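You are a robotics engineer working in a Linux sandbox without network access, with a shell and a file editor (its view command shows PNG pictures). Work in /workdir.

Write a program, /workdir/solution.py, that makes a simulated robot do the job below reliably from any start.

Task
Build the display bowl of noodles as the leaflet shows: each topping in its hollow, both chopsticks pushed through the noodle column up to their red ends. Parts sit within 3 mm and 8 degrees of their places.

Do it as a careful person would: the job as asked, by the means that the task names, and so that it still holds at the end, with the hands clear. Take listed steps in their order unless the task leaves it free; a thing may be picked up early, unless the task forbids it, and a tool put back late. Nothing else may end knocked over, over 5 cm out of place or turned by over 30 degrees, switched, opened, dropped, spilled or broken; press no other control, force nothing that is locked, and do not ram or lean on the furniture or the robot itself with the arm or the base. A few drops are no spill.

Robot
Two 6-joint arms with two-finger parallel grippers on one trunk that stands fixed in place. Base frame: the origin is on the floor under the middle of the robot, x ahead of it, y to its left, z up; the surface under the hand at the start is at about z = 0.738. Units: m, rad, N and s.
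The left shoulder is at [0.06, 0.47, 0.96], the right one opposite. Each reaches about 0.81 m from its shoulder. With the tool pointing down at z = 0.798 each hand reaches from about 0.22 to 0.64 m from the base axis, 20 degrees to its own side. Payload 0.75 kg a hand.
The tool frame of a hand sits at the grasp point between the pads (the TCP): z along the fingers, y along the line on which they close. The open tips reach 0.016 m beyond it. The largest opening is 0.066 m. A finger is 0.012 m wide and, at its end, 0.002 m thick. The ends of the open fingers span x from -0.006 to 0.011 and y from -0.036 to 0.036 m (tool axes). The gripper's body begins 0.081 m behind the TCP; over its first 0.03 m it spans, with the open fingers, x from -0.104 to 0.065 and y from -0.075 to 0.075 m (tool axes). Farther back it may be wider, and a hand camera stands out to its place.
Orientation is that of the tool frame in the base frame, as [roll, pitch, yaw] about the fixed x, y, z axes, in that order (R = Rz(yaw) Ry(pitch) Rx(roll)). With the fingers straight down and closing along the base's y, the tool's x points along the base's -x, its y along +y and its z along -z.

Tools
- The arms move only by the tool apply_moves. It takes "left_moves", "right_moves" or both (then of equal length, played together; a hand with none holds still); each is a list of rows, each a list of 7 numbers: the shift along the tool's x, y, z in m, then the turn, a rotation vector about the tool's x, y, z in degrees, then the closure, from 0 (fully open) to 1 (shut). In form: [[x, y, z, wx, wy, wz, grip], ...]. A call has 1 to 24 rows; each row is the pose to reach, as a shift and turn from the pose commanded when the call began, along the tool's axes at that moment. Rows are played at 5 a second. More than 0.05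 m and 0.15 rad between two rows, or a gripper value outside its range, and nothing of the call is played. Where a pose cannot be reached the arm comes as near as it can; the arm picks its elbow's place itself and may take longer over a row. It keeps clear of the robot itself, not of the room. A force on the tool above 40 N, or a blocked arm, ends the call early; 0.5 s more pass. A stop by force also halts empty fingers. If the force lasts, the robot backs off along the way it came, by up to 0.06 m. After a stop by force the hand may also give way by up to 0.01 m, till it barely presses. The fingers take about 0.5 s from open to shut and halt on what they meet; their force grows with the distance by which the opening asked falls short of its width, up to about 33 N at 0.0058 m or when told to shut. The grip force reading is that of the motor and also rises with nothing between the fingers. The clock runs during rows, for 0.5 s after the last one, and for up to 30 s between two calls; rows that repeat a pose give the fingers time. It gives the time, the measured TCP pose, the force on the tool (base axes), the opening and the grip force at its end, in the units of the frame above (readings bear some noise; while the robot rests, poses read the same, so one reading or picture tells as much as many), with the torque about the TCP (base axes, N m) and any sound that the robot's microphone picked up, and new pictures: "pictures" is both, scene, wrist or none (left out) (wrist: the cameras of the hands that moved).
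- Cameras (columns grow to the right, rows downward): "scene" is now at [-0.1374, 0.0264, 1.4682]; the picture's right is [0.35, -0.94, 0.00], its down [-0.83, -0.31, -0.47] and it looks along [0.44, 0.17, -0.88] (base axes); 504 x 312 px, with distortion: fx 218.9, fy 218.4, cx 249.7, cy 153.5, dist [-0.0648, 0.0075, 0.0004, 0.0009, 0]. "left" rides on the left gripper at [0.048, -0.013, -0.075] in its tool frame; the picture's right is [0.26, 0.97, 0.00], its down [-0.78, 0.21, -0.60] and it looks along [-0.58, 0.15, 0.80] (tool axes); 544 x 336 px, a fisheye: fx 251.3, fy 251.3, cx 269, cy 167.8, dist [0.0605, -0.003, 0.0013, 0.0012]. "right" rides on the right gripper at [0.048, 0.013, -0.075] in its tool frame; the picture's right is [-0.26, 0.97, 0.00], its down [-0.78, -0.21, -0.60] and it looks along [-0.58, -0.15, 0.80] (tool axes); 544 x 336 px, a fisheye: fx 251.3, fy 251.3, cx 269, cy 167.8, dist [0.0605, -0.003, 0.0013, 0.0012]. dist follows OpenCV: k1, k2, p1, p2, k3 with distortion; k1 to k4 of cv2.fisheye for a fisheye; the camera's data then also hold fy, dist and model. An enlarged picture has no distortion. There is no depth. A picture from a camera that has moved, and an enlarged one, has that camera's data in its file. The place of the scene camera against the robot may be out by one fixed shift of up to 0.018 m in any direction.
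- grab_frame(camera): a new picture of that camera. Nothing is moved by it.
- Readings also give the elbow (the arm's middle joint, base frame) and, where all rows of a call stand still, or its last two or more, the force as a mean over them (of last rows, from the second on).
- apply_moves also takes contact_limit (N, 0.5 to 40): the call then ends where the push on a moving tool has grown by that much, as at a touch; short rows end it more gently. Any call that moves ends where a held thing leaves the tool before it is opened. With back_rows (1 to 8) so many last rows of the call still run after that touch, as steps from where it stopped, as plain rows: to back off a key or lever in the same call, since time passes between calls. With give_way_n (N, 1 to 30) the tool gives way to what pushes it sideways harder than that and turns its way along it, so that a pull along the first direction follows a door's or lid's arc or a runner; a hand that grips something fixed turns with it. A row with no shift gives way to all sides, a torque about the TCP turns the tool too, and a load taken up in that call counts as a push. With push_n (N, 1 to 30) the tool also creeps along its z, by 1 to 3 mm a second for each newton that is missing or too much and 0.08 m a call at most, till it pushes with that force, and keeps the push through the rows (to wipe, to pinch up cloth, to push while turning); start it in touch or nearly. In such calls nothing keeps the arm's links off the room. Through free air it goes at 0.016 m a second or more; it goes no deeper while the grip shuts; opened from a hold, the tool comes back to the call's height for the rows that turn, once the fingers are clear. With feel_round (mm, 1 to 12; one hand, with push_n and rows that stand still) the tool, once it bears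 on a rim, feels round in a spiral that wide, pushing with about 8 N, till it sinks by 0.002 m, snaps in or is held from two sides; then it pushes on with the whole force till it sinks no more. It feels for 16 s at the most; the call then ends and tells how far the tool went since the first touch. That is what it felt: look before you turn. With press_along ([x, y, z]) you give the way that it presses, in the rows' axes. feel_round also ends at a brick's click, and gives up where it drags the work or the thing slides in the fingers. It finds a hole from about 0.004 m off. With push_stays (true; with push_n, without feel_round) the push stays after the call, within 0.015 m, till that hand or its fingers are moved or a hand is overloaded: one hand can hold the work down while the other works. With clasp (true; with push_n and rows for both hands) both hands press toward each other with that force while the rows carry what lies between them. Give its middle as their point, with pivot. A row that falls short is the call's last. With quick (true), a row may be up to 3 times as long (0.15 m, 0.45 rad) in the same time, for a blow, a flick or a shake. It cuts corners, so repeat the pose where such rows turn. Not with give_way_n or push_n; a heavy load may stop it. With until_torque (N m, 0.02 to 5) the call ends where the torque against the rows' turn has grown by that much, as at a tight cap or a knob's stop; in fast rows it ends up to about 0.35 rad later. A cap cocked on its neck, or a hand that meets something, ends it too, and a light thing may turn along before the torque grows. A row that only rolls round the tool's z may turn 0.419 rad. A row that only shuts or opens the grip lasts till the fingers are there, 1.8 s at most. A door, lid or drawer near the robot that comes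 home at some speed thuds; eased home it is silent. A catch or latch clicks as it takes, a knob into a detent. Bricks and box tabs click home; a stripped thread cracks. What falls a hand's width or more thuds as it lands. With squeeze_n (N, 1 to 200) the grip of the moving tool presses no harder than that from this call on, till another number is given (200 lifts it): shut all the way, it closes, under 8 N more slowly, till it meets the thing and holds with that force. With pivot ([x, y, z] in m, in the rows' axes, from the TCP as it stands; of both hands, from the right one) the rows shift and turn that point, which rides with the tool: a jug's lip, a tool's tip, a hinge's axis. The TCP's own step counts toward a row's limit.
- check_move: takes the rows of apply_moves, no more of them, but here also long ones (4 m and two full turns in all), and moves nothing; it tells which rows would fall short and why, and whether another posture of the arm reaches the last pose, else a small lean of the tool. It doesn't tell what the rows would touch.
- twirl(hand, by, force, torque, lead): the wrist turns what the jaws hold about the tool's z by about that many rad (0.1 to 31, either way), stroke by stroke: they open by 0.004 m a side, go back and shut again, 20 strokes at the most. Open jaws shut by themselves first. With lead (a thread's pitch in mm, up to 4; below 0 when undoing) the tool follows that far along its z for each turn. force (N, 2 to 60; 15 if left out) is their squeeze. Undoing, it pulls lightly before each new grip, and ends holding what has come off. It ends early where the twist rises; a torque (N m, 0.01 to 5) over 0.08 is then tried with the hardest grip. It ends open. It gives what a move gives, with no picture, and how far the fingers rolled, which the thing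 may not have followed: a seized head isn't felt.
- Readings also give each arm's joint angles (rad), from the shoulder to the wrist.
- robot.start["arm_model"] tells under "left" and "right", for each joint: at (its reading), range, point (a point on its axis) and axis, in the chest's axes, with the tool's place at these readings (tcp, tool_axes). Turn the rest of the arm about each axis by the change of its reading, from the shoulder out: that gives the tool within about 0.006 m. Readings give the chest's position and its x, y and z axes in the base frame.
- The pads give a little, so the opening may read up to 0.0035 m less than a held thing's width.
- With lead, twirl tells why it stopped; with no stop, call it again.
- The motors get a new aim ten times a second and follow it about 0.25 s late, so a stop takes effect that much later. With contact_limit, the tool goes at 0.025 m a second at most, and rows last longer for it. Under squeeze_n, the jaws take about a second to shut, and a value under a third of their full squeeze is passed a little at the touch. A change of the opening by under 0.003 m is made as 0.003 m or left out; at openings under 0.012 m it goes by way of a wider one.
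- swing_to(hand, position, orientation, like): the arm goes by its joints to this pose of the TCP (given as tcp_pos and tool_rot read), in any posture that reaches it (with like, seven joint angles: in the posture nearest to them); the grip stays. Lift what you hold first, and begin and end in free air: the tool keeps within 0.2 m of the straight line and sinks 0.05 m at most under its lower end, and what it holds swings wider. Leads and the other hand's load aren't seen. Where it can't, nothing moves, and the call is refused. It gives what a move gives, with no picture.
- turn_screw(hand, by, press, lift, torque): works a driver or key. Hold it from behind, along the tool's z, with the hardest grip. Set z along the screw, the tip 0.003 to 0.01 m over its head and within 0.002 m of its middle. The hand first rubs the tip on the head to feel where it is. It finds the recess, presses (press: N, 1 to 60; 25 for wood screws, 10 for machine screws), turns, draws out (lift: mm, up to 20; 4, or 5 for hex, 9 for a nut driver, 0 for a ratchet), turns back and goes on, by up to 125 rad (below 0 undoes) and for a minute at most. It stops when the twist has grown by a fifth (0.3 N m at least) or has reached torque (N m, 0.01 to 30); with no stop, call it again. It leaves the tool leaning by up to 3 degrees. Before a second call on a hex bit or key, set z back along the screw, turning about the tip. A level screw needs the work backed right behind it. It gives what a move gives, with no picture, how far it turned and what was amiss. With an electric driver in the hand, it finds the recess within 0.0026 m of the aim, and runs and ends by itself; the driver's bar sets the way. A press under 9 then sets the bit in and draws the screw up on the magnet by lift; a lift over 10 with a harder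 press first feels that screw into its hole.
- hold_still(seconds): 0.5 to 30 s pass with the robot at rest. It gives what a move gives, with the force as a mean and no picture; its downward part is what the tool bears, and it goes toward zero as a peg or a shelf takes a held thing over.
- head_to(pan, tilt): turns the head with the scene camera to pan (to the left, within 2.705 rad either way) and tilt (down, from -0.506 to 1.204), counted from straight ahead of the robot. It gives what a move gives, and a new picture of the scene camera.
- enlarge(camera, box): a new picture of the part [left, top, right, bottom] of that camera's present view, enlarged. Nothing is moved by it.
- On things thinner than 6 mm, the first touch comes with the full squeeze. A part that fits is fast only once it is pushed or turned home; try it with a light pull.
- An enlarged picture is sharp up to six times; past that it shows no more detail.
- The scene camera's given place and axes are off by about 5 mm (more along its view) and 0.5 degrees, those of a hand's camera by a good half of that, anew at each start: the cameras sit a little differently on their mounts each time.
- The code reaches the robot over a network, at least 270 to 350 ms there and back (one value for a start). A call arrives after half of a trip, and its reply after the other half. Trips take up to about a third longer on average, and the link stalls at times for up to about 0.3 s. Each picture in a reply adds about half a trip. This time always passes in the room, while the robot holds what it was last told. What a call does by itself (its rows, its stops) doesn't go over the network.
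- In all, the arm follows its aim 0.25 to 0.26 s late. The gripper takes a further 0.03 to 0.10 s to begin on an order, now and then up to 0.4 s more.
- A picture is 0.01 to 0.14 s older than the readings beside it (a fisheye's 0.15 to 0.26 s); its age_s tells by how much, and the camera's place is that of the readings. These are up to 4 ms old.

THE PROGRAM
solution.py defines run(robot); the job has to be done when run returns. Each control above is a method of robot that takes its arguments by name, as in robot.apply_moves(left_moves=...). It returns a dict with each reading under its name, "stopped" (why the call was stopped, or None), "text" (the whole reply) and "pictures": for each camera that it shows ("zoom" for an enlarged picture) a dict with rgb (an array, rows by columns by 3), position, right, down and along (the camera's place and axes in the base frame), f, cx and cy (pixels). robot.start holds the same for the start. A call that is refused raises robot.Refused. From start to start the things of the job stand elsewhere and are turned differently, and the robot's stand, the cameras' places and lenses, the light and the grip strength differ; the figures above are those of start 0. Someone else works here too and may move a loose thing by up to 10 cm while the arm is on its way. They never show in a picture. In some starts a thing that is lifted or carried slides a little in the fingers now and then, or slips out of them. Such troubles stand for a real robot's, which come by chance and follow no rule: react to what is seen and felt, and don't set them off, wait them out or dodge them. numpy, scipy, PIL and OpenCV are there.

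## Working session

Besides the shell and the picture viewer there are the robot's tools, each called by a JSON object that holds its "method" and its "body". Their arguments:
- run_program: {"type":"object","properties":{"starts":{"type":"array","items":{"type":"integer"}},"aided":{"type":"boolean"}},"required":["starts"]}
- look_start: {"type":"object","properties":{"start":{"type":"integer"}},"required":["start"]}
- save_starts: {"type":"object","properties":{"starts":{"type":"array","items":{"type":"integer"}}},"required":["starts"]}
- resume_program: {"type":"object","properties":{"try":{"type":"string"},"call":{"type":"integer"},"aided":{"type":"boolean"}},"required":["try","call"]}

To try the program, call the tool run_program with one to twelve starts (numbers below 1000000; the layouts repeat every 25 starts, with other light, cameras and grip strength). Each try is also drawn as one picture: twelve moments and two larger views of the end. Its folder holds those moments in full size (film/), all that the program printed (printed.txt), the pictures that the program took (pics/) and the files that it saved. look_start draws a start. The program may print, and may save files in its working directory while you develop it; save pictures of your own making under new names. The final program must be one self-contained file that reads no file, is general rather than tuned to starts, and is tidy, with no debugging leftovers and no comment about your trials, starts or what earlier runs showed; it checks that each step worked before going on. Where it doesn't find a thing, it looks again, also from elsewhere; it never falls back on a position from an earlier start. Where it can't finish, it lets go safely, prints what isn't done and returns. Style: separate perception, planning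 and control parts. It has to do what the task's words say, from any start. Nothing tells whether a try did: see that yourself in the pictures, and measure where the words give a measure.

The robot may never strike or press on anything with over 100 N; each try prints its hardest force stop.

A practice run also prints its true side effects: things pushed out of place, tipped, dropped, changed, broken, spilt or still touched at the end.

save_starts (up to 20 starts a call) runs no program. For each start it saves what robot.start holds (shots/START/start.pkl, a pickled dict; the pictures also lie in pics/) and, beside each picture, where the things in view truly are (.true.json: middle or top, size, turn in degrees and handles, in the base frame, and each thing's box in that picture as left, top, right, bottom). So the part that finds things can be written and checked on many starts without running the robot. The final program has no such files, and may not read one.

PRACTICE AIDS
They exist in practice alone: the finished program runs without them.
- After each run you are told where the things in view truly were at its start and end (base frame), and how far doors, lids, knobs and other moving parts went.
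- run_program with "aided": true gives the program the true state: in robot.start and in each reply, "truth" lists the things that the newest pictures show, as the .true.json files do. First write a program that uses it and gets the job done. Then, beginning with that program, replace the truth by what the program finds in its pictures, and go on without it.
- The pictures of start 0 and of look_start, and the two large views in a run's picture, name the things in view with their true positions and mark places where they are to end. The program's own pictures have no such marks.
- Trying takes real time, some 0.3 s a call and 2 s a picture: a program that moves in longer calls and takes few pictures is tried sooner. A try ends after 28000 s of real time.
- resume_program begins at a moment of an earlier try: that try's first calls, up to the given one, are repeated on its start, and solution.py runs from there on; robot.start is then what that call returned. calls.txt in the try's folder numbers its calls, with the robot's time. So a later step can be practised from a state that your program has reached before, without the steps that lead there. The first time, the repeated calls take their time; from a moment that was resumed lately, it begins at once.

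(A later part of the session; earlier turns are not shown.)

```bash
cd /workdir; cat /tmp/s20.txt; grep -v "INSPECT\|missing" runs/016_start17/trace.txt | head -150 | cut -c1-150
```

```text
0 15 missing ['butter cube'] bad [('butter cube', [0.213, -0.284], 1000)] gone [] [array([0.53, 0.35])]
2 17 missing [] bad [] gone [] [array([0.64, 0.32])]
3 13 missing [] bad [('pork slice', [0.403, 0.542], 7), ('fish cake', [0.328, 0.422], 6)] gone [] [array([0.63, 0.29])]
4 16 missing [] bad [] gone [] [array([0.55, 0.37])]
5 10 missing ['bamboo shoot'] bad [('bamboo shoot', [0.223, -0.214], 113)] gone [] [array([0.48, 0.23])]
8 14 missing [] bad [] gone [] [array([0.51, 0.35])]
11 13 missing ['egg half'] bad [('egg half', [0.591, 0.073], 562)] gone [] [array([0.52, 0.28])]
13 17 missing [] bad [] gone [] [array([0.59, 0.09])]
15 13 missing ['butter cube'] bad [('butter cube', [0.461, -0.357], 1000)] gone [] [array([0.52, 0.22])]
16 14 missing [] bad [] gone [] [array([0.53, 0.25])]
17 14 missing [] bad [] gone [] [array([0.53, 0.35])]
18 16 missing [] bad [] gone [] [array([0.57, 0.23])]
[18]   fingers True [ 43.6  -12.57 -73.27]
[19]   bowl (596, '(10.9 -0.5 -0.7 -1.4 -0.8 3.0)')
[23]   bowl (591, '(3.5 -2.6 0.7 0.2 -0.4 0.3)')
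[26]   bowl (612, '(2.1 -0.4 0.3 -0.5 -0.7 0.2)')
[28]   bowl (611, '(-0.1 1.3 -0.1 -0.1 -0.1 0.4)')
[32]   fingers True [ 45.74  13.91 -71.16]
[33]   bowl (638, '(-1.5 8.9 -6.1 2.3 -2.6 4.0)')
[35]   bowl (639, '(-3.1 -3.8 0.8 -0.4 -0.1 -0.1)')
[37]   bowl (680, '(0.0 -0.4 -1.0 -0.0 0.1 0.0)')
[39]   bowl (639, '(0.4 -1.0 0.0 0.0 -0.1 0.0)')
[39] MOVE bamboo shoot right (443.8 -80.6) [] t=91.0
[43]   standing bamboo shoot 0.92 (0.4 -0.3 0.2 0.2 0.9 0.1)
[48]   picked bamboo shoot w 13.9 cost 5.1 pitch 10 None
[50]   held 0.92 (0.7 -0.1 -0.1 0.1 0.0 0.7) sd (0.1 0.1 0.1 0.3 0.4 0.2)
[51]   let go (565.5 29.8 -70.9) [-1.0, 0.4, 9.5]
[54] MOVE bamboo shoot left (246.8 90.7) [] t=121.8
[59]   standing bamboo shoot 0.94 (-0.7 0.7 -0.1 -1.5 -0.3 179.3)
[61]   picked bamboo shoot w 13.9 cost 5.1 pitch 10 None
[64]   held 0.93 (-1.2 -0.4 -0.2 -0.9 5.1 -0.6) sd (0.1 0.0 0.2 0.3 0.5 0.2)
[65]   let go (-485.2 -4.5 -70.5) [-10.8, -3.9, 10.1]
[68] MOVE spring onion right (351.7 -105.6) [] t=157.6
[72]   standing spring onion 0.83 (-1.4 -0.1 3.5 -0.2 -0.2 0.8)
[76]   picked spring onion w 30.7 cost 5.0 pitch -0 None
[78]   held 0.86 (-0.1 4.0 -1.0 11.8 -0.4 0.6) sd (0.1 0.1 0.2 0.6 0.9 0.3)
[79]   let go (478.3 -15.4 -70.4) [-12.5, -4.3, 15.2]
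[82] DRAG right [341.89  29.17] -80.3
[94]   head bowl [347.06  25.76] -78.9
[94] MOVE bamboo shoot left (434.8 586.1) [3] t=213.4
[97]   standing bamboo shoot 0.90 (-0.9 0.4 0.5 -0.7 0.1 0.4)
[103]   picked bamboo shoot w 13.9 cost 0.1 pitch -0 3
[106]   held 0.84 (0.2 0.1 -0.0 0.5 1.9 -0.6) sd (0.1 0.1 0.3 0.5 0.8 0.3)
[106]   bowl (105, '(-0.2 0.4 0.1 -0.1 -0.0 -0.0)')
[110]   enter 0 True (0.7 -0.5 -4.1 -0.1 -0.5 0.0) [14.1, -17.6, -0.1]
[110]   let go (8.4 59.2 -4.1) [14.1, -17.6, -0.1]
[114]   bowl (108, '(-0.2 0.7 0.4 -0.1 -0.1 0.1)')
[114]   seated bamboo shoot 0.86 (0.5 -0.1 -0.2 0.0 -0.0 0.7)
[114]   standing bamboo shoot 0.87 (0.3 -0.2 -0.7 -0.1 0.0 0.7)
[114] MOVE bamboo shoot right (464.9 -464.5) [2] t=249.9
[119]   standing bamboo shoot 0.91 (-0.2 0.4 0.4 0.2 -1.6 179.8)
[123]   picked bamboo shoot w 13.9 cost 1.0 pitch 20 2
[126]   held 0.85 (0.1 0.1 -0.1 0.3 0.4 -0.3) sd (0.1 0.1 0.2 0.4 0.6 0.3)
[126]   bowl (88, '(0.3 0.3 0.8 -0.2 0.1 -0.1)')
[128]   enter 0 True (-1.0 -1.0 -5.1 0.1 0.3 -0.2) [11.8, 20.9, -0.3]
[128]   let go (-22.6 59.3 -4.7) [11.8, 20.9, -0.3]
[132]   bowl (110, '(-0.0 0.3 0.1 0.0 -0.1 0.0)')
[132]   seated bamboo shoot 0.68 (-0.5 0.8 0.3 -0.1 -0.1 1.1)
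[132]   standing bamboo shoot 0.68 (-0.0 2.4 -2.7 0.1 -0.1 7.8)
[132] MOVE fish cake left (398.4 427.2) [1] t=290.1
[137]   standing fish cake 0.94 (0.7 1.6 0.3 0.2 -0.3 -54.4)
[140]   picked fish cake w 28.2 cost 0.0 pitch -0 1
[142]   held 0.92 (0.3 -0.5 -1.9 -0.6 -0.6 0.1) sd (0.1 0.1 0.3 0.5 0.5 1.4)
[142]   bowl (106, '(0.0 0.3 -0.1 -0.1 0.0 0.0)')
[146]   enter 0 True (-0.4 -0.7 -5.1 -0.3 -0.1 -0.1) [11.0, -16.7, 1.9]
[146]   let go (20.6 -29.5 -5.1) [11.0, -16.7, 1.9]
[150]   bowl (100, '(0.3 0.4 -0.1 -0.1 -0.0 0.1)')
[150]   seated fish cake 0.93 (-0.5 -0.2 -0.0 0.1 -0.0 -0.3)
[150]   standing fish cake 0.94 (-0.4 -0.3 -0.2 0.1 -0.1 -0.5)
[150] MOVE fish cake left (326.4 542.0) [0] t=328.8
[154]   standing fish cake 0.95 (-1.3 1.1 -0.0 -0.1 -0.1 16.5)
[157]   picked fish cake w 28.2 cost 0.0 pitch -0 0
[159]   held 0.92 (0.1 0.0 -3.9 0.2 -0.2 0.4) sd (0.1 0.1 0.3 0.5 0.5 1.4)
[159]   bowl (107, '(0.3 0.1 -0.6 -0.2 0.1 0.1)')
[162]   enter 0 True (-0.7 -0.2 -5.2 0.1 0.0 0.0) [4.5, -5.7, 9.3]
[162]   let go (-25.3 -27.7 -5.5) [4.5, -5.7, 9.3]
[166]   bowl (133, '(0.1 0.3 -0.9 -0.1 0.1 0.1)')
[166]   seated fish cake 0.95 (-0.5 0.1 -0.0 0.0 0.0 -0.0)
[166]   standing fish cake 0.95 (-0.5 0.0 -0.1 0.1 0.0 0.1)
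[166] MOVE egg half left (407.3 364.0) [5] t=361.0
[169]   standing egg half 0.89 (-0.1 -0.7 0.2 0.1 -0.3 -2.6)
[172]   picked egg half w 35.0 cost 0.6 pitch 10 5
[173]   CUT stopped in row 6 (left hand): the held thing left the tool; the commanded pose is now the measured one
Trouble: stopped in row 6 (left hand): the held thing left the tool; the commanded pose is now the measured one
[178]   head bowl [347.08  25.73] -78.8
[185] MOVE egg half left (430.2 288.5) [5] t=383.8
[188]   standing egg half 0.89 (-0.1 -0.6 0.5 0.3 -0.4 -1.5)
[191]   picked egg half w 35.0 cost 0.6 pitch 10 5
[193]   held 0.87 (0.3 -0.0 -0.0 -0.1 -0.9 0.1) sd (0.1 0.1 0.2 0.6 0.5 0.5)
[193]   bowl (63, '(-0.0 0.5 0.3 0.1 0.1 -0.0)')
[198]   enter 0 True (0.3 -0.7 -4.7 -0.4 -0.2 -0.2) [14.2, -22.3, -0.7]
[198]   let go (80.5 -30.0 -4.6) [14.2, -22.3, -0.7]
[202]   bowl (88, '(-0.2 0.5 -0.0 -0.0 0.1 0.0)')
[202]   seated egg half 0.89 (0.3 -0.5 0.2 -0.0 0.1 -0.1)
[202]   standing egg half 0.89 (0.3 -0.5 0.2 -0.0 0.1 -0.1)
[202] MOVE egg half left (663.8 343.7) [4] t=421.4
[205]   standing egg half 0.92 (-0.1 -1.3 3.3 -0.0 0.0 2.1)
[212]   picked egg half w 48.4 cost 4.3 pitch 10 4
[216]   held 0.87 (0.2 2.0 -1.3 0.8 -0.3 0.3) sd (0.1 0.1 0.2 0.6 0.4 0.5)
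[216]   bowl (46, '(0.3 1.0 -0.4 -0.3 -0.8 0.0)')
[218]   enter 0 True (-0.2 -1.0 -5.5 -0.1 -0.1 -0.1) [1.8, -7.6, 8.7]
[218]   let go (50.8 -69.6 -4.9) [1.8, -7.6, 8.7]
[222]   bowl (76, '(0.6 0.8 -0.1 0.1 -0.4 0.1)')
[222]   seated egg half 0.87 (0.1 -0.8 0.1 -0.0 0.0 -0.3)
[222]   standing egg half 0.88 (0.1 -0.8 0.1 0.1 0.1 -0.2)
[222] MOVE pork slice left (479.6 484.2) [6] t=465.3
[226]   standing pork slice 0.88 (-0.8 1.6 0.3 0.1 0.1 0.2)
[232]   picked pork slice w 48.4 cost 0.2 pitch 10 6
[234]   held 0.87 (0.4 -0.5 -0.3 -0.6 -0.6 -0.6) sd (0.1 0.1 0.2 0.6 0.6 1.1)
[234]   bowl (99, '(0.3 0.4 0.1 -0.1 0.0 0.0)')
[236]   enter 0 True (0.5 -0.7 -5.5 -0.2 -0.1 0.4) [5.6, -10.7, 10.4]
[236]   let go (-86.1 6.7 -5.4) [5.6, -10.7, 10.4]
[240]   bowl (95, '(0.5 0.3 -0.1 -0.1 -0.0 0.1)')
[240]   seated pork slice 0.87 (0.3 -0.4 -0.2 0.0 -0.0 -0.4)
[240]   standing pork slice 0.87 (0.4 -0.4 -0.3 0.0 -0.1 -0.3)
[240] MOVE pork slice left (321.1 402.2) [8] t=504.5
[243]   standing pork slice 0.89 (-1.8 -0.4 -0.3 -0.0 0.1 1.8)
[249]   picked pork slice w 48.4 cost 0.0 pitch -0 8
[251]   held 0.87 (-0.1 0.1 0.0 0.4 0.3 -0.6) sd (0.1 0.1 0.2 0.5 0.4 1.1)
[251]   bowl (88, '(-0.1 0.4 -0.0 -0.2 0.0 -0.0)')
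[255]   enter 0 True (-0.4 -0.9 -5.3 -0.2 -0.1 -0.2) [4.7, -10.5, 9.2]
[255]   let go (-8.6 -86.4 -5.1) [4.7, -10.5, 9.2]
[259]   bowl (79, '(0.4 0.3 -0.2 -0.2 0.0 0.0)')
[259]   seated pork slice 0.89 (-0.1 -0.0 -0.2 0.1 -0.0 -1.0)
[259]   standing pork slice 0.89 (-0.1 0.0 -0.2 0.1 -0.1 -3.1)
[259] MOVE pork slice left (259.3 492.8) [7] t=538.0
[262]   standing pork slice 0.88 (0.1 -1.4 0.1 -0.1 -0.0 -1.4)
[265]   picked pork slice w 48.4 cost 1.1 pitch 10 7
[267]   held 0.85 (-0.1 -0.1 -0.1 -0.4 -0.9 -0.5) sd (0.1 0.1 0.2 0.6 0.5 1.1)
[267]   bowl None
[267]   bowl None
Trouble: the bowl is not where it was
[272]   head bowl [347.04  25.66] -78.7
Trouble: no hand can bring a pork slice to its place
[364]   head bowl [347.05  25.66] -78.7
Trouble: no hand can bring a pork slice to its place
[462]   head bowl [347.05  25.66] -78.7
Trouble: no hand can bring a pork slice to its place
[548]   head bowl [347.05  25.66] -78.7
Trouble: no hand can bring a pork slice to its place
[634]   head bowl [347.05  25.66] -78.7
Trouble: no hand can bring a pork slice to its place
Traceback (most recent call last):
  File "solution.py", line 2527, in run
    try: experiment(r)
         ~~~~~~~~~~^^^
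  File "solution.py", line 2534, in experiment
    Job(robot).build()
    ~~~~~~~~~~~~~~~~^^
  File "solution.py", line 2330, in build
    self.persist(self.fill, self.next_seat(step))
    ~~~~~~~~~~~~^^^^^^^^^^^^^^^^^^^^^^^^^^^^^^^^^
  File "solution.py", line 2337, in persist
    return action(*arguments)
  File "solution.py", line 2397, in fill
    raise Trouble(f'no hand can bring a {seat.kind.name} to its place')
<run_path>.Trouble: no hand can bring a pork slice to its place
```

```bash
cd /workdir && wc -l src/*.py && ls runs | tail -5
```

```text
    28 src/00_head.py
   178 src/10_geometry.py
    53 src/15_shape.py
   209 src/20_kit.py
    72 src/25_kinematics.py
    22 src/26_hand.py
    69 src/27_calibration.py
    80 src/28_scene.py
   125 src/30_view.py
   133 src/32_edges.py
   153 src/34_bowl.py
   213 src/36_table.py
   190 src/38_eyes.py
    97 src/40_room.py
   152 src/42_transfers.py
    85 src/44_strokes.py
    15 src/46_entries.py
   143 src/50_arm.py
   278 src/55_hands.py
   113 src/60_job.py
  2408 total
014_start17
015_start0
015_start17
016_start0
016_start17
```

```bash
cd /workdir && cat src/55_hands.py src/60_job.py
```

```text
# ======================================================================================
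# Control: both hands, guided by their cameras
# ======================================================================================

STILL_BOWL_ERROR = [0.6 * MM] * 3 + [0.2 * DEG] * 3
BOWL_ERROR = [2 * MM, 2 * MM, 0.6 * MM, 0.2 * DEG, 0.2 * DEG, 1 * DEG]
PART_ERROR = [2 * MM, 2 * MM, 2 * MM, 1.5 * DEG, 1.5 * DEG, 1e3]


class Hands:
    """Takes, puts down and seats parts, and keeps the scene and the arms' models up to date."""

    def __init__(self, robot):
        self.arms = {side: Arm(robot, side) for side in SIDES}
        self.models = {side: arm.model for side, arm in self.arms.items()}
        self.eyes = {side: HandEye(robot, arm) for side, arm in self.arms.items()}
        self.head = Head(robot)
        self.scene = self.head.first_look()
        self.calibration = Calibration(self.models, self.head.pose[:3, 3])
        self.side = SIDES[0]
        self.held = None

    @property
    def arm(self):
        return self.arms[self.side]

    @property
    def eye(self):
        return self.eyes[self.side]

    @property
    def part(self):
        """The pose of the held part."""
        return self.arm.tool @ self.held.pose

    def carrying(self, pose):
        """The tool's pose at which the held part has a pose."""
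        return pose @ inverse(self.held.pose)

    def use(self, side):
        """Goes on with a hand, once the other one is out of the way."""
        if side != self.side:
            self.park()
        self.side = side

    def park(self):
        if not self.arm.parked:
            self.travel(park_pose(self.side), 25 * MM)
            self.arm.parked = True

    def travel(self, goal, margin=14 * MM):
        """Takes the hand over all obstacles to a goal."""
        arm, size = self.arm, round(self.arm.opening / MM)
        points = [hand_points(self.side, size), fingertip_points(size)[::5]]
        if self.held is not None:
            points.append(moved(self.held.pose, self.held.kind.shape.skin))
        arm.follow(travel_path(arm.model, arm.joints, goal, table_relief(self.scene, margin), np.vstack(points), margin))

    def calibrate(self):
        """Looks at the bowl from several sides to learn the arm's errors."""
        eye, scene = self.eye, self.scene
        fingers_found, sightings = False, 0
        for goal in varied_viewpoints(self.arm.model, table_relief(scene, 35 * MM), scene.bowl[:3, 3], 8):
            self.travel(goal, 45 * MM)
            fingers_found = fingers_found or eye.find_fingers()
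            view = eye.look(moved(scene.bowl, at_height(ring(NOODLE_RADIUS), 0)))
            fit = eye.find_bowl(view, self.head.noodles, scene, 25 * MM if sightings else 45 * MM)
            if fit is not None:
                self.sight(view, fit.pose, scene.bowl, STILL_BOWL_ERROR)
                sightings += 1
            if fingers_found and sightings >= 4:
                return
        raise Trouble(f'the {self.side} camera does not show the bowl and the fingers')

    def sight(self, view, seen, known, error):
        """Lets a sighting improve the arm's model; gives what was seen as the new model has it."""
        sighting = self.eye.sighting(view, seen, known, error)
        self.calibration.add(sighting)
        view.pose = self.arm.model.camera(sighting.joints)
        return view.pose @ sighting.in_camera

    def inspect(self, target):
        """Looks at the table around a target with the hand that sees it best."""
        relief = table_relief(self.scene, 25 * MM)
        views = [(costs[0], side, tools[0]) for side in SIDES
                 for tools, costs in [viewpoints(self.models[side], relief, target, 60 * MM)] if len(tools)]
        if views:
            _, side, tool = min(views, key=lambda each: each[0])
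            self.use(side)
            self.arm.open_to(FULL_OPENING)
            self.travel(tool, 30 * MM)
            view = self.eye.look(target + at_height(ring(0.13), 0))
            with suppress(Trouble):
                update_scene(self.scene, TableMap(view, self.scene.table, self.scene.top, self.scene.solids()))

    def approach(self, transfer):
        """Brings a hand over a part and finds exactly where the part stands."""
        self.use(transfer.side)
        thing = transfer.thing
        self.arm.open_to(transfer.opening)
        self.travel(shifted(thing.pose @ transfer.hold.tool, UP * thing.kind.hover))
        view = self.eye.look(bounds(thing.kind.shape, thing.pose, 14 * MM))
        fit = self.eye.find_standing(view, thing, self.scene, 16 * MM)
        if fit.support < 0.5:
            self.scene.loose.remove(thing)
            raise Trouble(f'the {thing.kind.name} is not where it was')
        seen = self.sight(view, fit.pose, thing.pose, PART_ERROR)
        thing.pose = flat_pose(*seen[:2, 3], (seen[2, 3] + thing.pose[2, 3]) / 2, yaw_of(seen))

    def pick(self, transfer):
        """Takes hold of the part that the hand is over."""
        arm, thing = self.arm, transfer.thing
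        grasp = thing.pose @ transfer.hold.tool
        above = shifted(grasp, UP * (thing.kind.hover - 12 * MM))
        arm.open_to(transfer.opening)
        if length(turn_vector(grasp @ inverse(arm.tool))) > 15 * DEG:
            self.travel(above)
        arm.settle(above, PAD, 2 * MM, 15 * MM)
        arm.line([grasp], 0.3)
        if length(moved(arm.tool, PAD) - moved(grasp, PAD)) > 6 * MM:
            raise Trouble(f'the fingers met something at the {thing.kind.name}')
        arm.settle(grasp, PAD, 1.2 * MM, 1.5 * MM, 3)
        short = (inverse(grasp) @ arm.tool)[:3, 3] * [1, 0, 1]
        arm.shut()
        if abs(arm.opening - transfer.hold.width + 1 * MM) > min(3 * MM, transfer.hold.width / 2):
            raise Trouble(f'the fingers did not get the {thing.kind.name}')
        self.scene.loose.remove(thing)
        self.held = Thing(thing.kind, inverse(transfer.hold.tool @ pose_of(short)))

    def look_at_held(self, reach, around=()):
        """Finds the part in the fingers, in a view that also shows some points around it."""
        kind = self.held.kind
        near = np.minimum(kind.shape.corners, [kind.grip_at[0] + 30 * MM, np.inf, kind.grip_at[1] + 12 * MM])
        corners = moved(self.part, box_corners(near.min(0) - 5 * MM, near.max(0) + 5 * MM))
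        view = self.eye.look(np.vstack([corners, *around]))
        fit = self.eye.find_held(view, kind, self.part, reach)
        if fit.support < 0.65:
            fit = max(fit, self.eye.find_held(view, kind, self.part, 12 * MM), key=lambda each: each.support)
        if fit.support < 0.35:
            raise Trouble(f'the {kind.name} does not show in the fingers')
        self.held.pose = inverse(self.arm.tool) @ fit.pose
        return view

    def bowl_in(self, view, things):
        """The bowl's pose as a view of the hand's camera shows it past some things."""
        for reach in (8 * MM, 30 * MM):
            fit = self.eye.find_bowl(view, self.head.noodles, self.scene, reach, things)
            if fit is not None:
                return fit.pose
        raise Trouble('the bowl is not where it was')

    def surface_around(self, pose):
        return np.r_[pose[:2, 3], self.scene.bowl[2, 3]] + at_height(ring(50 * MM), 0)

    def let_go(self):
        """Opens the fingers and lifts them clear; gives the part as it was left."""
        arm, kind = self.arm, self.held.kind
        arm.relax()
        thing, self.held = Thing(kind, self.part), None
        arm.open_to(release_opening(arm.opening + 1 * MM))
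        arm.line([shifted(arm.tool, UP * (kind.hover - 5 * MM))])
        return thing

    def put_down(self, goal):
        self.travel(self.carrying(shifted(goal, UP * 20 * MM)))
        self.look_at_held(4 * MM)
        self.arm.line([self.carrying(shifted(goal, UP * z * MM)) for z in (6, -3)], 0.2, False)
        thing = self.let_go()
        thing.pose = flat_pose(*thing.pose[:2, 3], goal[2, 3], yaw_of(thing.pose))
        self.scene.loose.append(thing)

    def look_at_hollow(self, seat, reach):
        """Finds the held part and the bowl under it; gives the scene as the hand has it."""
        view = self.look_at_held(reach, [self.surface_around(self.part)])
        bowl = self.bowl_in(view, [Thing(seat.kind, self.part)])
        if reach > 2 * MM:
            bowl = self.sight(view, bowl, self.scene.bowl, BOWL_ERROR)
        return replace(self.scene, bowl=bowl)

    def enter(self, seat, mouth, attempt):
        """Tries to get the held part into a hollow's mouth; tells whether it went in."""
        arm = self.arm
        outward = unit((mouth[:3, 3] - SHOULDER[self.side]) * [1, 1, 0]) @ mouth[:3, :3]
        first, *others = [self.carrying(mouth @ pose) for pose in entry_poses(seat, outward, attempt)]
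        arm.line([first], 0.3)
        arm.settle(first, self.held.pose[:3, 3], 0.8 * MM, 1.5 * MM, 3)
        arm.press(others)
        return (inverse(mouth) @ self.part)[2, 3] < -3 * MM

    def insert(self, seat, goal):
        """Puts the held part into its hollow, and lets go."""
        arm = self.arm
        turned = inverse(self.scene.host_of(seat) @ seat.home) @ goal
        self.travel(self.carrying(shifted(goal, UP * (seat.depth + 22 * MM))))
        for attempt in range(10):
            if attempt % 2 == 0:
                mouth = self.look_at_hollow(seat, 4 * MM).host_of(seat) @ seat.mouth @ turned
            if self.enter(seat, mouth, attempt):
                break
            arm.line([shifted(arm.tool, UP * 10 * MM)])
        else:
            raise Trouble(f'the {seat.kind.name} does not go in')
        if seat.depth > 6 * MM:
            arm.line([self.carrying(mouth @ pose_of(-UP * (seat.depth + 5 * MM)))], 0.1, False)
        self.let_go()
        self.confirm(seat, turned)

    def confirm(self, seat, turned):
        """Looks whether a part sits in its hollow, and notes how it sits."""
        scene = self.scene
        thing = Thing(seat.kind, scene.host_of(seat) @ seat.home @ turned)
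        view = self.eye.look(np.vstack([bounds(seat.kind.shape, thing.pose, 5 * MM), self.surface_around(thing.pose)]))
        seen = replace(scene, bowl=self.bowl_in(view, [thing]))
        thing.pose = seen.host_of(seat) @ seat.home @ turned
        fit = self.eye.find_seated(view, seat, thing.pose, in_the_way(seen.solids(), view.eye, thing.middle, seat.kind.shape.radius))
        rival = self.eye.find_standing(view, thing, seen, 10 * MM)
        if fit.support < max(0.45, rival.support - 0.12):
            raise Trouble(f'the {seat.kind.name} does not sit in its hollow')
        scene.seated[seat] = inverse(seen.bowl) @ fit.pose @ inverse(turned)

    def look_at_column(self, seat, reach):
        """Finds the held chopstick and the column; gives the pose of the hole's mouth."""
        scene = self.scene
        column = Thing(COLUMN, scene.host_of(seat))
        view = self.eye.look(self.surface_around(column.pose @ pose_of(seat.way * 50 * MM)), 150)
        seen = replace(scene, bowl=self.bowl_in(view, [Thing(CHOPSTICK, self.part)]))
        view = self.look_at_held(reach, [moved(column.pose, box_corners((-22, -18, 70), (22, 18, 135)) * MM)])
        sticks = [Thing(CHOPSTICK, self.part)] + [each for each in seen.in_bowl() if each.kind is CHOPSTICK]
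        hidden = in_the_way([each for stick in sticks for each in stick.solids], view.eye, column.middle, COLUMN.shape.radius)
        fit = self.eye.find_seated(view, SOCKET, seen.bowl @ SOCKET.home, hidden)
        if fit.support < 0.35:
            raise Trouble('the noodle column does not stand in its socket')
        scene.seated[SOCKET] = inverse(seen.bowl) @ fit.pose
        return fit.pose @ seat.mouth

    def thread(self, seat):
        """Pushes the held chopstick through the column up to its red end, and lets go."""
        arm = self.arm

        def at(depth):
            return self.carrying(mouth @ pose_of(-seat.way * depth))

        mouth = self.scene.host_of(seat) @ seat.mouth
        self.travel(at(-20 * MM))
        mouth = self.look_at_column(seat, 4 * MM)
        for _ in range(8):
            arm.line([at(-4 * MM)], 0.3)
            mouth = self.look_at_column(seat, 2 * MM)
            arm.settle(at(-3 * MM), moved(self.held.pose, seat.lead), 0.9 * MM, 0.8 * MM, 6)
            arm.line([at(9 * MM)], 0.1, False)
            mouth = self.look_at_column(seat, 2 * MM)
            if (inverse(mouth) @ self.part)[:3, 3] @ seat.way < -5 * MM:
                break
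            arm.line([at(-12 * MM)], 0.3)
        else:
            raise Trouble('the chopstick does not go in')
        arm.line([at(seat.depth + 1 * MM)], 0.15, False)
        self.look_at_column(seat, 2 * MM)
        self.let_go()
        self.scene.seated[seat] = self.scene.seated[SOCKET] @ seat.home

    def drag(self, stroke):
        """Takes the bowl by its rim and draws it along a stroke."""
        self.use(stroke.side)
        arm, tools = self.arm, stroke.poses @ stroke.tool
        arm.open_to(RIM_OPENING)
        self.travel(shifted(tools[0], UP * 35 * MM))
        arm.line([tools[0]], 0.3)
        if not arm.settle(tools[0], PAD, 2.5 * MM, 2 * MM, 3):
            raise Trouble('the fingers met something at the rim')
        arm.shut()
        if abs(arm.opening - RIM_WIDTH) > 5 * MM:
            raise Trouble('the fingers did not get the rim')
        self.scene.bowl = stroke.poses[-1]
        arm.line(tools[1:], 0.45, False)
        arm.relax()
        arm.open_to(RIM_OPENING)
        arm.line([shifted(arm.tool, UP * 35 * MM)])
# ======================================================================================
# The job
# ======================================================================================

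class Job:
    """Goes through the leaflet's steps, and sorts out what goes wrong on the way."""

    def __init__(self, robot):
        self.hands = Hands(robot)
        self.scene = self.hands.scene

    def planner(self):
        return Planner(self.scene, self.hands.models)

    def build(self):
        hands = self.hands
        hands.head.survey(self.scene)
        for side in SIDES:
            hands.use(side)
            hands.calibrate()
        self.search(KINDS)
        self.persist(self.bring_bowl)
        for step in STEPS:
            while any(seat.kind in step and seat not in self.scene.seated for seat in SEATS):
                self.persist(self.fill, self.next_seat(step))
        hands.park()

    def persist(self, action, *arguments):
        """Tries an action until it works, and takes stock after each trouble."""
        for left in reversed(range(6)):
            try:
                return action(*arguments)
            except Trouble as trouble:
                print(f'Trouble: {trouble}')
                if not left:
                    raise
                self.take_stock()

    def take_stock(self):
        hands = self.hands
        hands.held = None
        hands.arm.relax()
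        hands.arm.open_to(hands.arm.opening + 12 * MM)
        hands.park()
        hands.head.survey(self.scene)

    def search(self, kinds):
        """Looks with the hands where the head could not see, while things of some kinds are missing."""
        scene = self.scene
        while any(scene.missing(kind) > 0 for kind in kinds) and len(scene.unseen):
            near = length(scene.unseen[:, None] - scene.unseen) < 70 * MM
            near = near[(near @ np.where(inside_by(scene.top, scene.unseen) > 0, 1, 0.3)).argmax()]
            target, scene.unseen = scene.unseen[near].mean(0), scene.unseen[~near]
            self.hands.inspect(target)

    def bring_bowl(self):
        """Clears the way, and draws the bowl to where both hands reach all its hollows."""
        scene, hands = self.scene, self.hands
        goal = bowl_goal(scene)
        if bowl_misses(scene.bowl, goal) < 1:
            return
        scene.bowl_way = list(np.linspace(scene.bowl[:2, 3], goal, 5))
        for thing in in_bowls_way(scene, goal):
            ways = self.planner().transfers(thing, [])
            if ways:
                self.move(ways[0], [])
        scene.bowl_way = []
        for _ in range(8):
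            stroke = next_stroke(scene, hands.models, goal) if bowl_misses(scene.bowl, goal) > 1 else None
            if stroke is None:
                break
            hands.drag(stroke)
            hands.park()
            hands.head.find_bowl(scene)

    def best_transfer(self, planner, seat):
        ways = [way for thing in self.scene.loose if thing.kind is seat.kind for way in planner.transfers(thing, [seat])[:1]]
        return min(ways, key=lambda way: way.cost, default=None)

    def next_seat(self, step):
        """The open seat of a step that is hardest to fill, or the lower hole of the column."""
        seats, planner = [seat for seat in SEATS if seat.kind in step and seat not in self.scene.seated], self.planner()
        if CHOPSTICK in step:
            return seats[0]
        return max(seats, key=lambda seat: getattr(self.best_transfer(planner, seat), 'cost', -1))

    def fill(self, seat):
        for _ in range(4):
            self.search([seat.kind])
            transfer = self.best_transfer(self.planner(), seat)
            if transfer is None:
                raise Trouble(f'no hand can bring a {seat.kind.name} to its place')
            self.move(transfer, [seat])
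            if seat in self.scene.seated:
                return
        raise Trouble(f'no hold of the {seat.kind.name} suits its place')

    def move(self, transfer, seats):
        """Carries out a transfer, which is planned anew once the hand has seen the part from near."""
        hands = self.hands
        hands.approach(transfer)
        ways = self.planner().transfers(transfer.thing, seats, [transfer.side])
        if not ways:
            raise Trouble(f'the {transfer.thing.kind.name} cannot be taken as it lies')
        here = inverse(hands.arm.tool) @ transfer.thing.pose
        transfer = min(ways, key=lambda way: way.cost + length(turn_vector(here @ way.hold.tool)))
        hands.pick(transfer)
        if transfer.seat is None:
            hands.put_down(transfer.goal)
        elif transfer.seat.kind is CHOPSTICK:
            hands.thread(transfer.seat)
        else:
            hands.insert(transfer.seat, transfer.goal)
```

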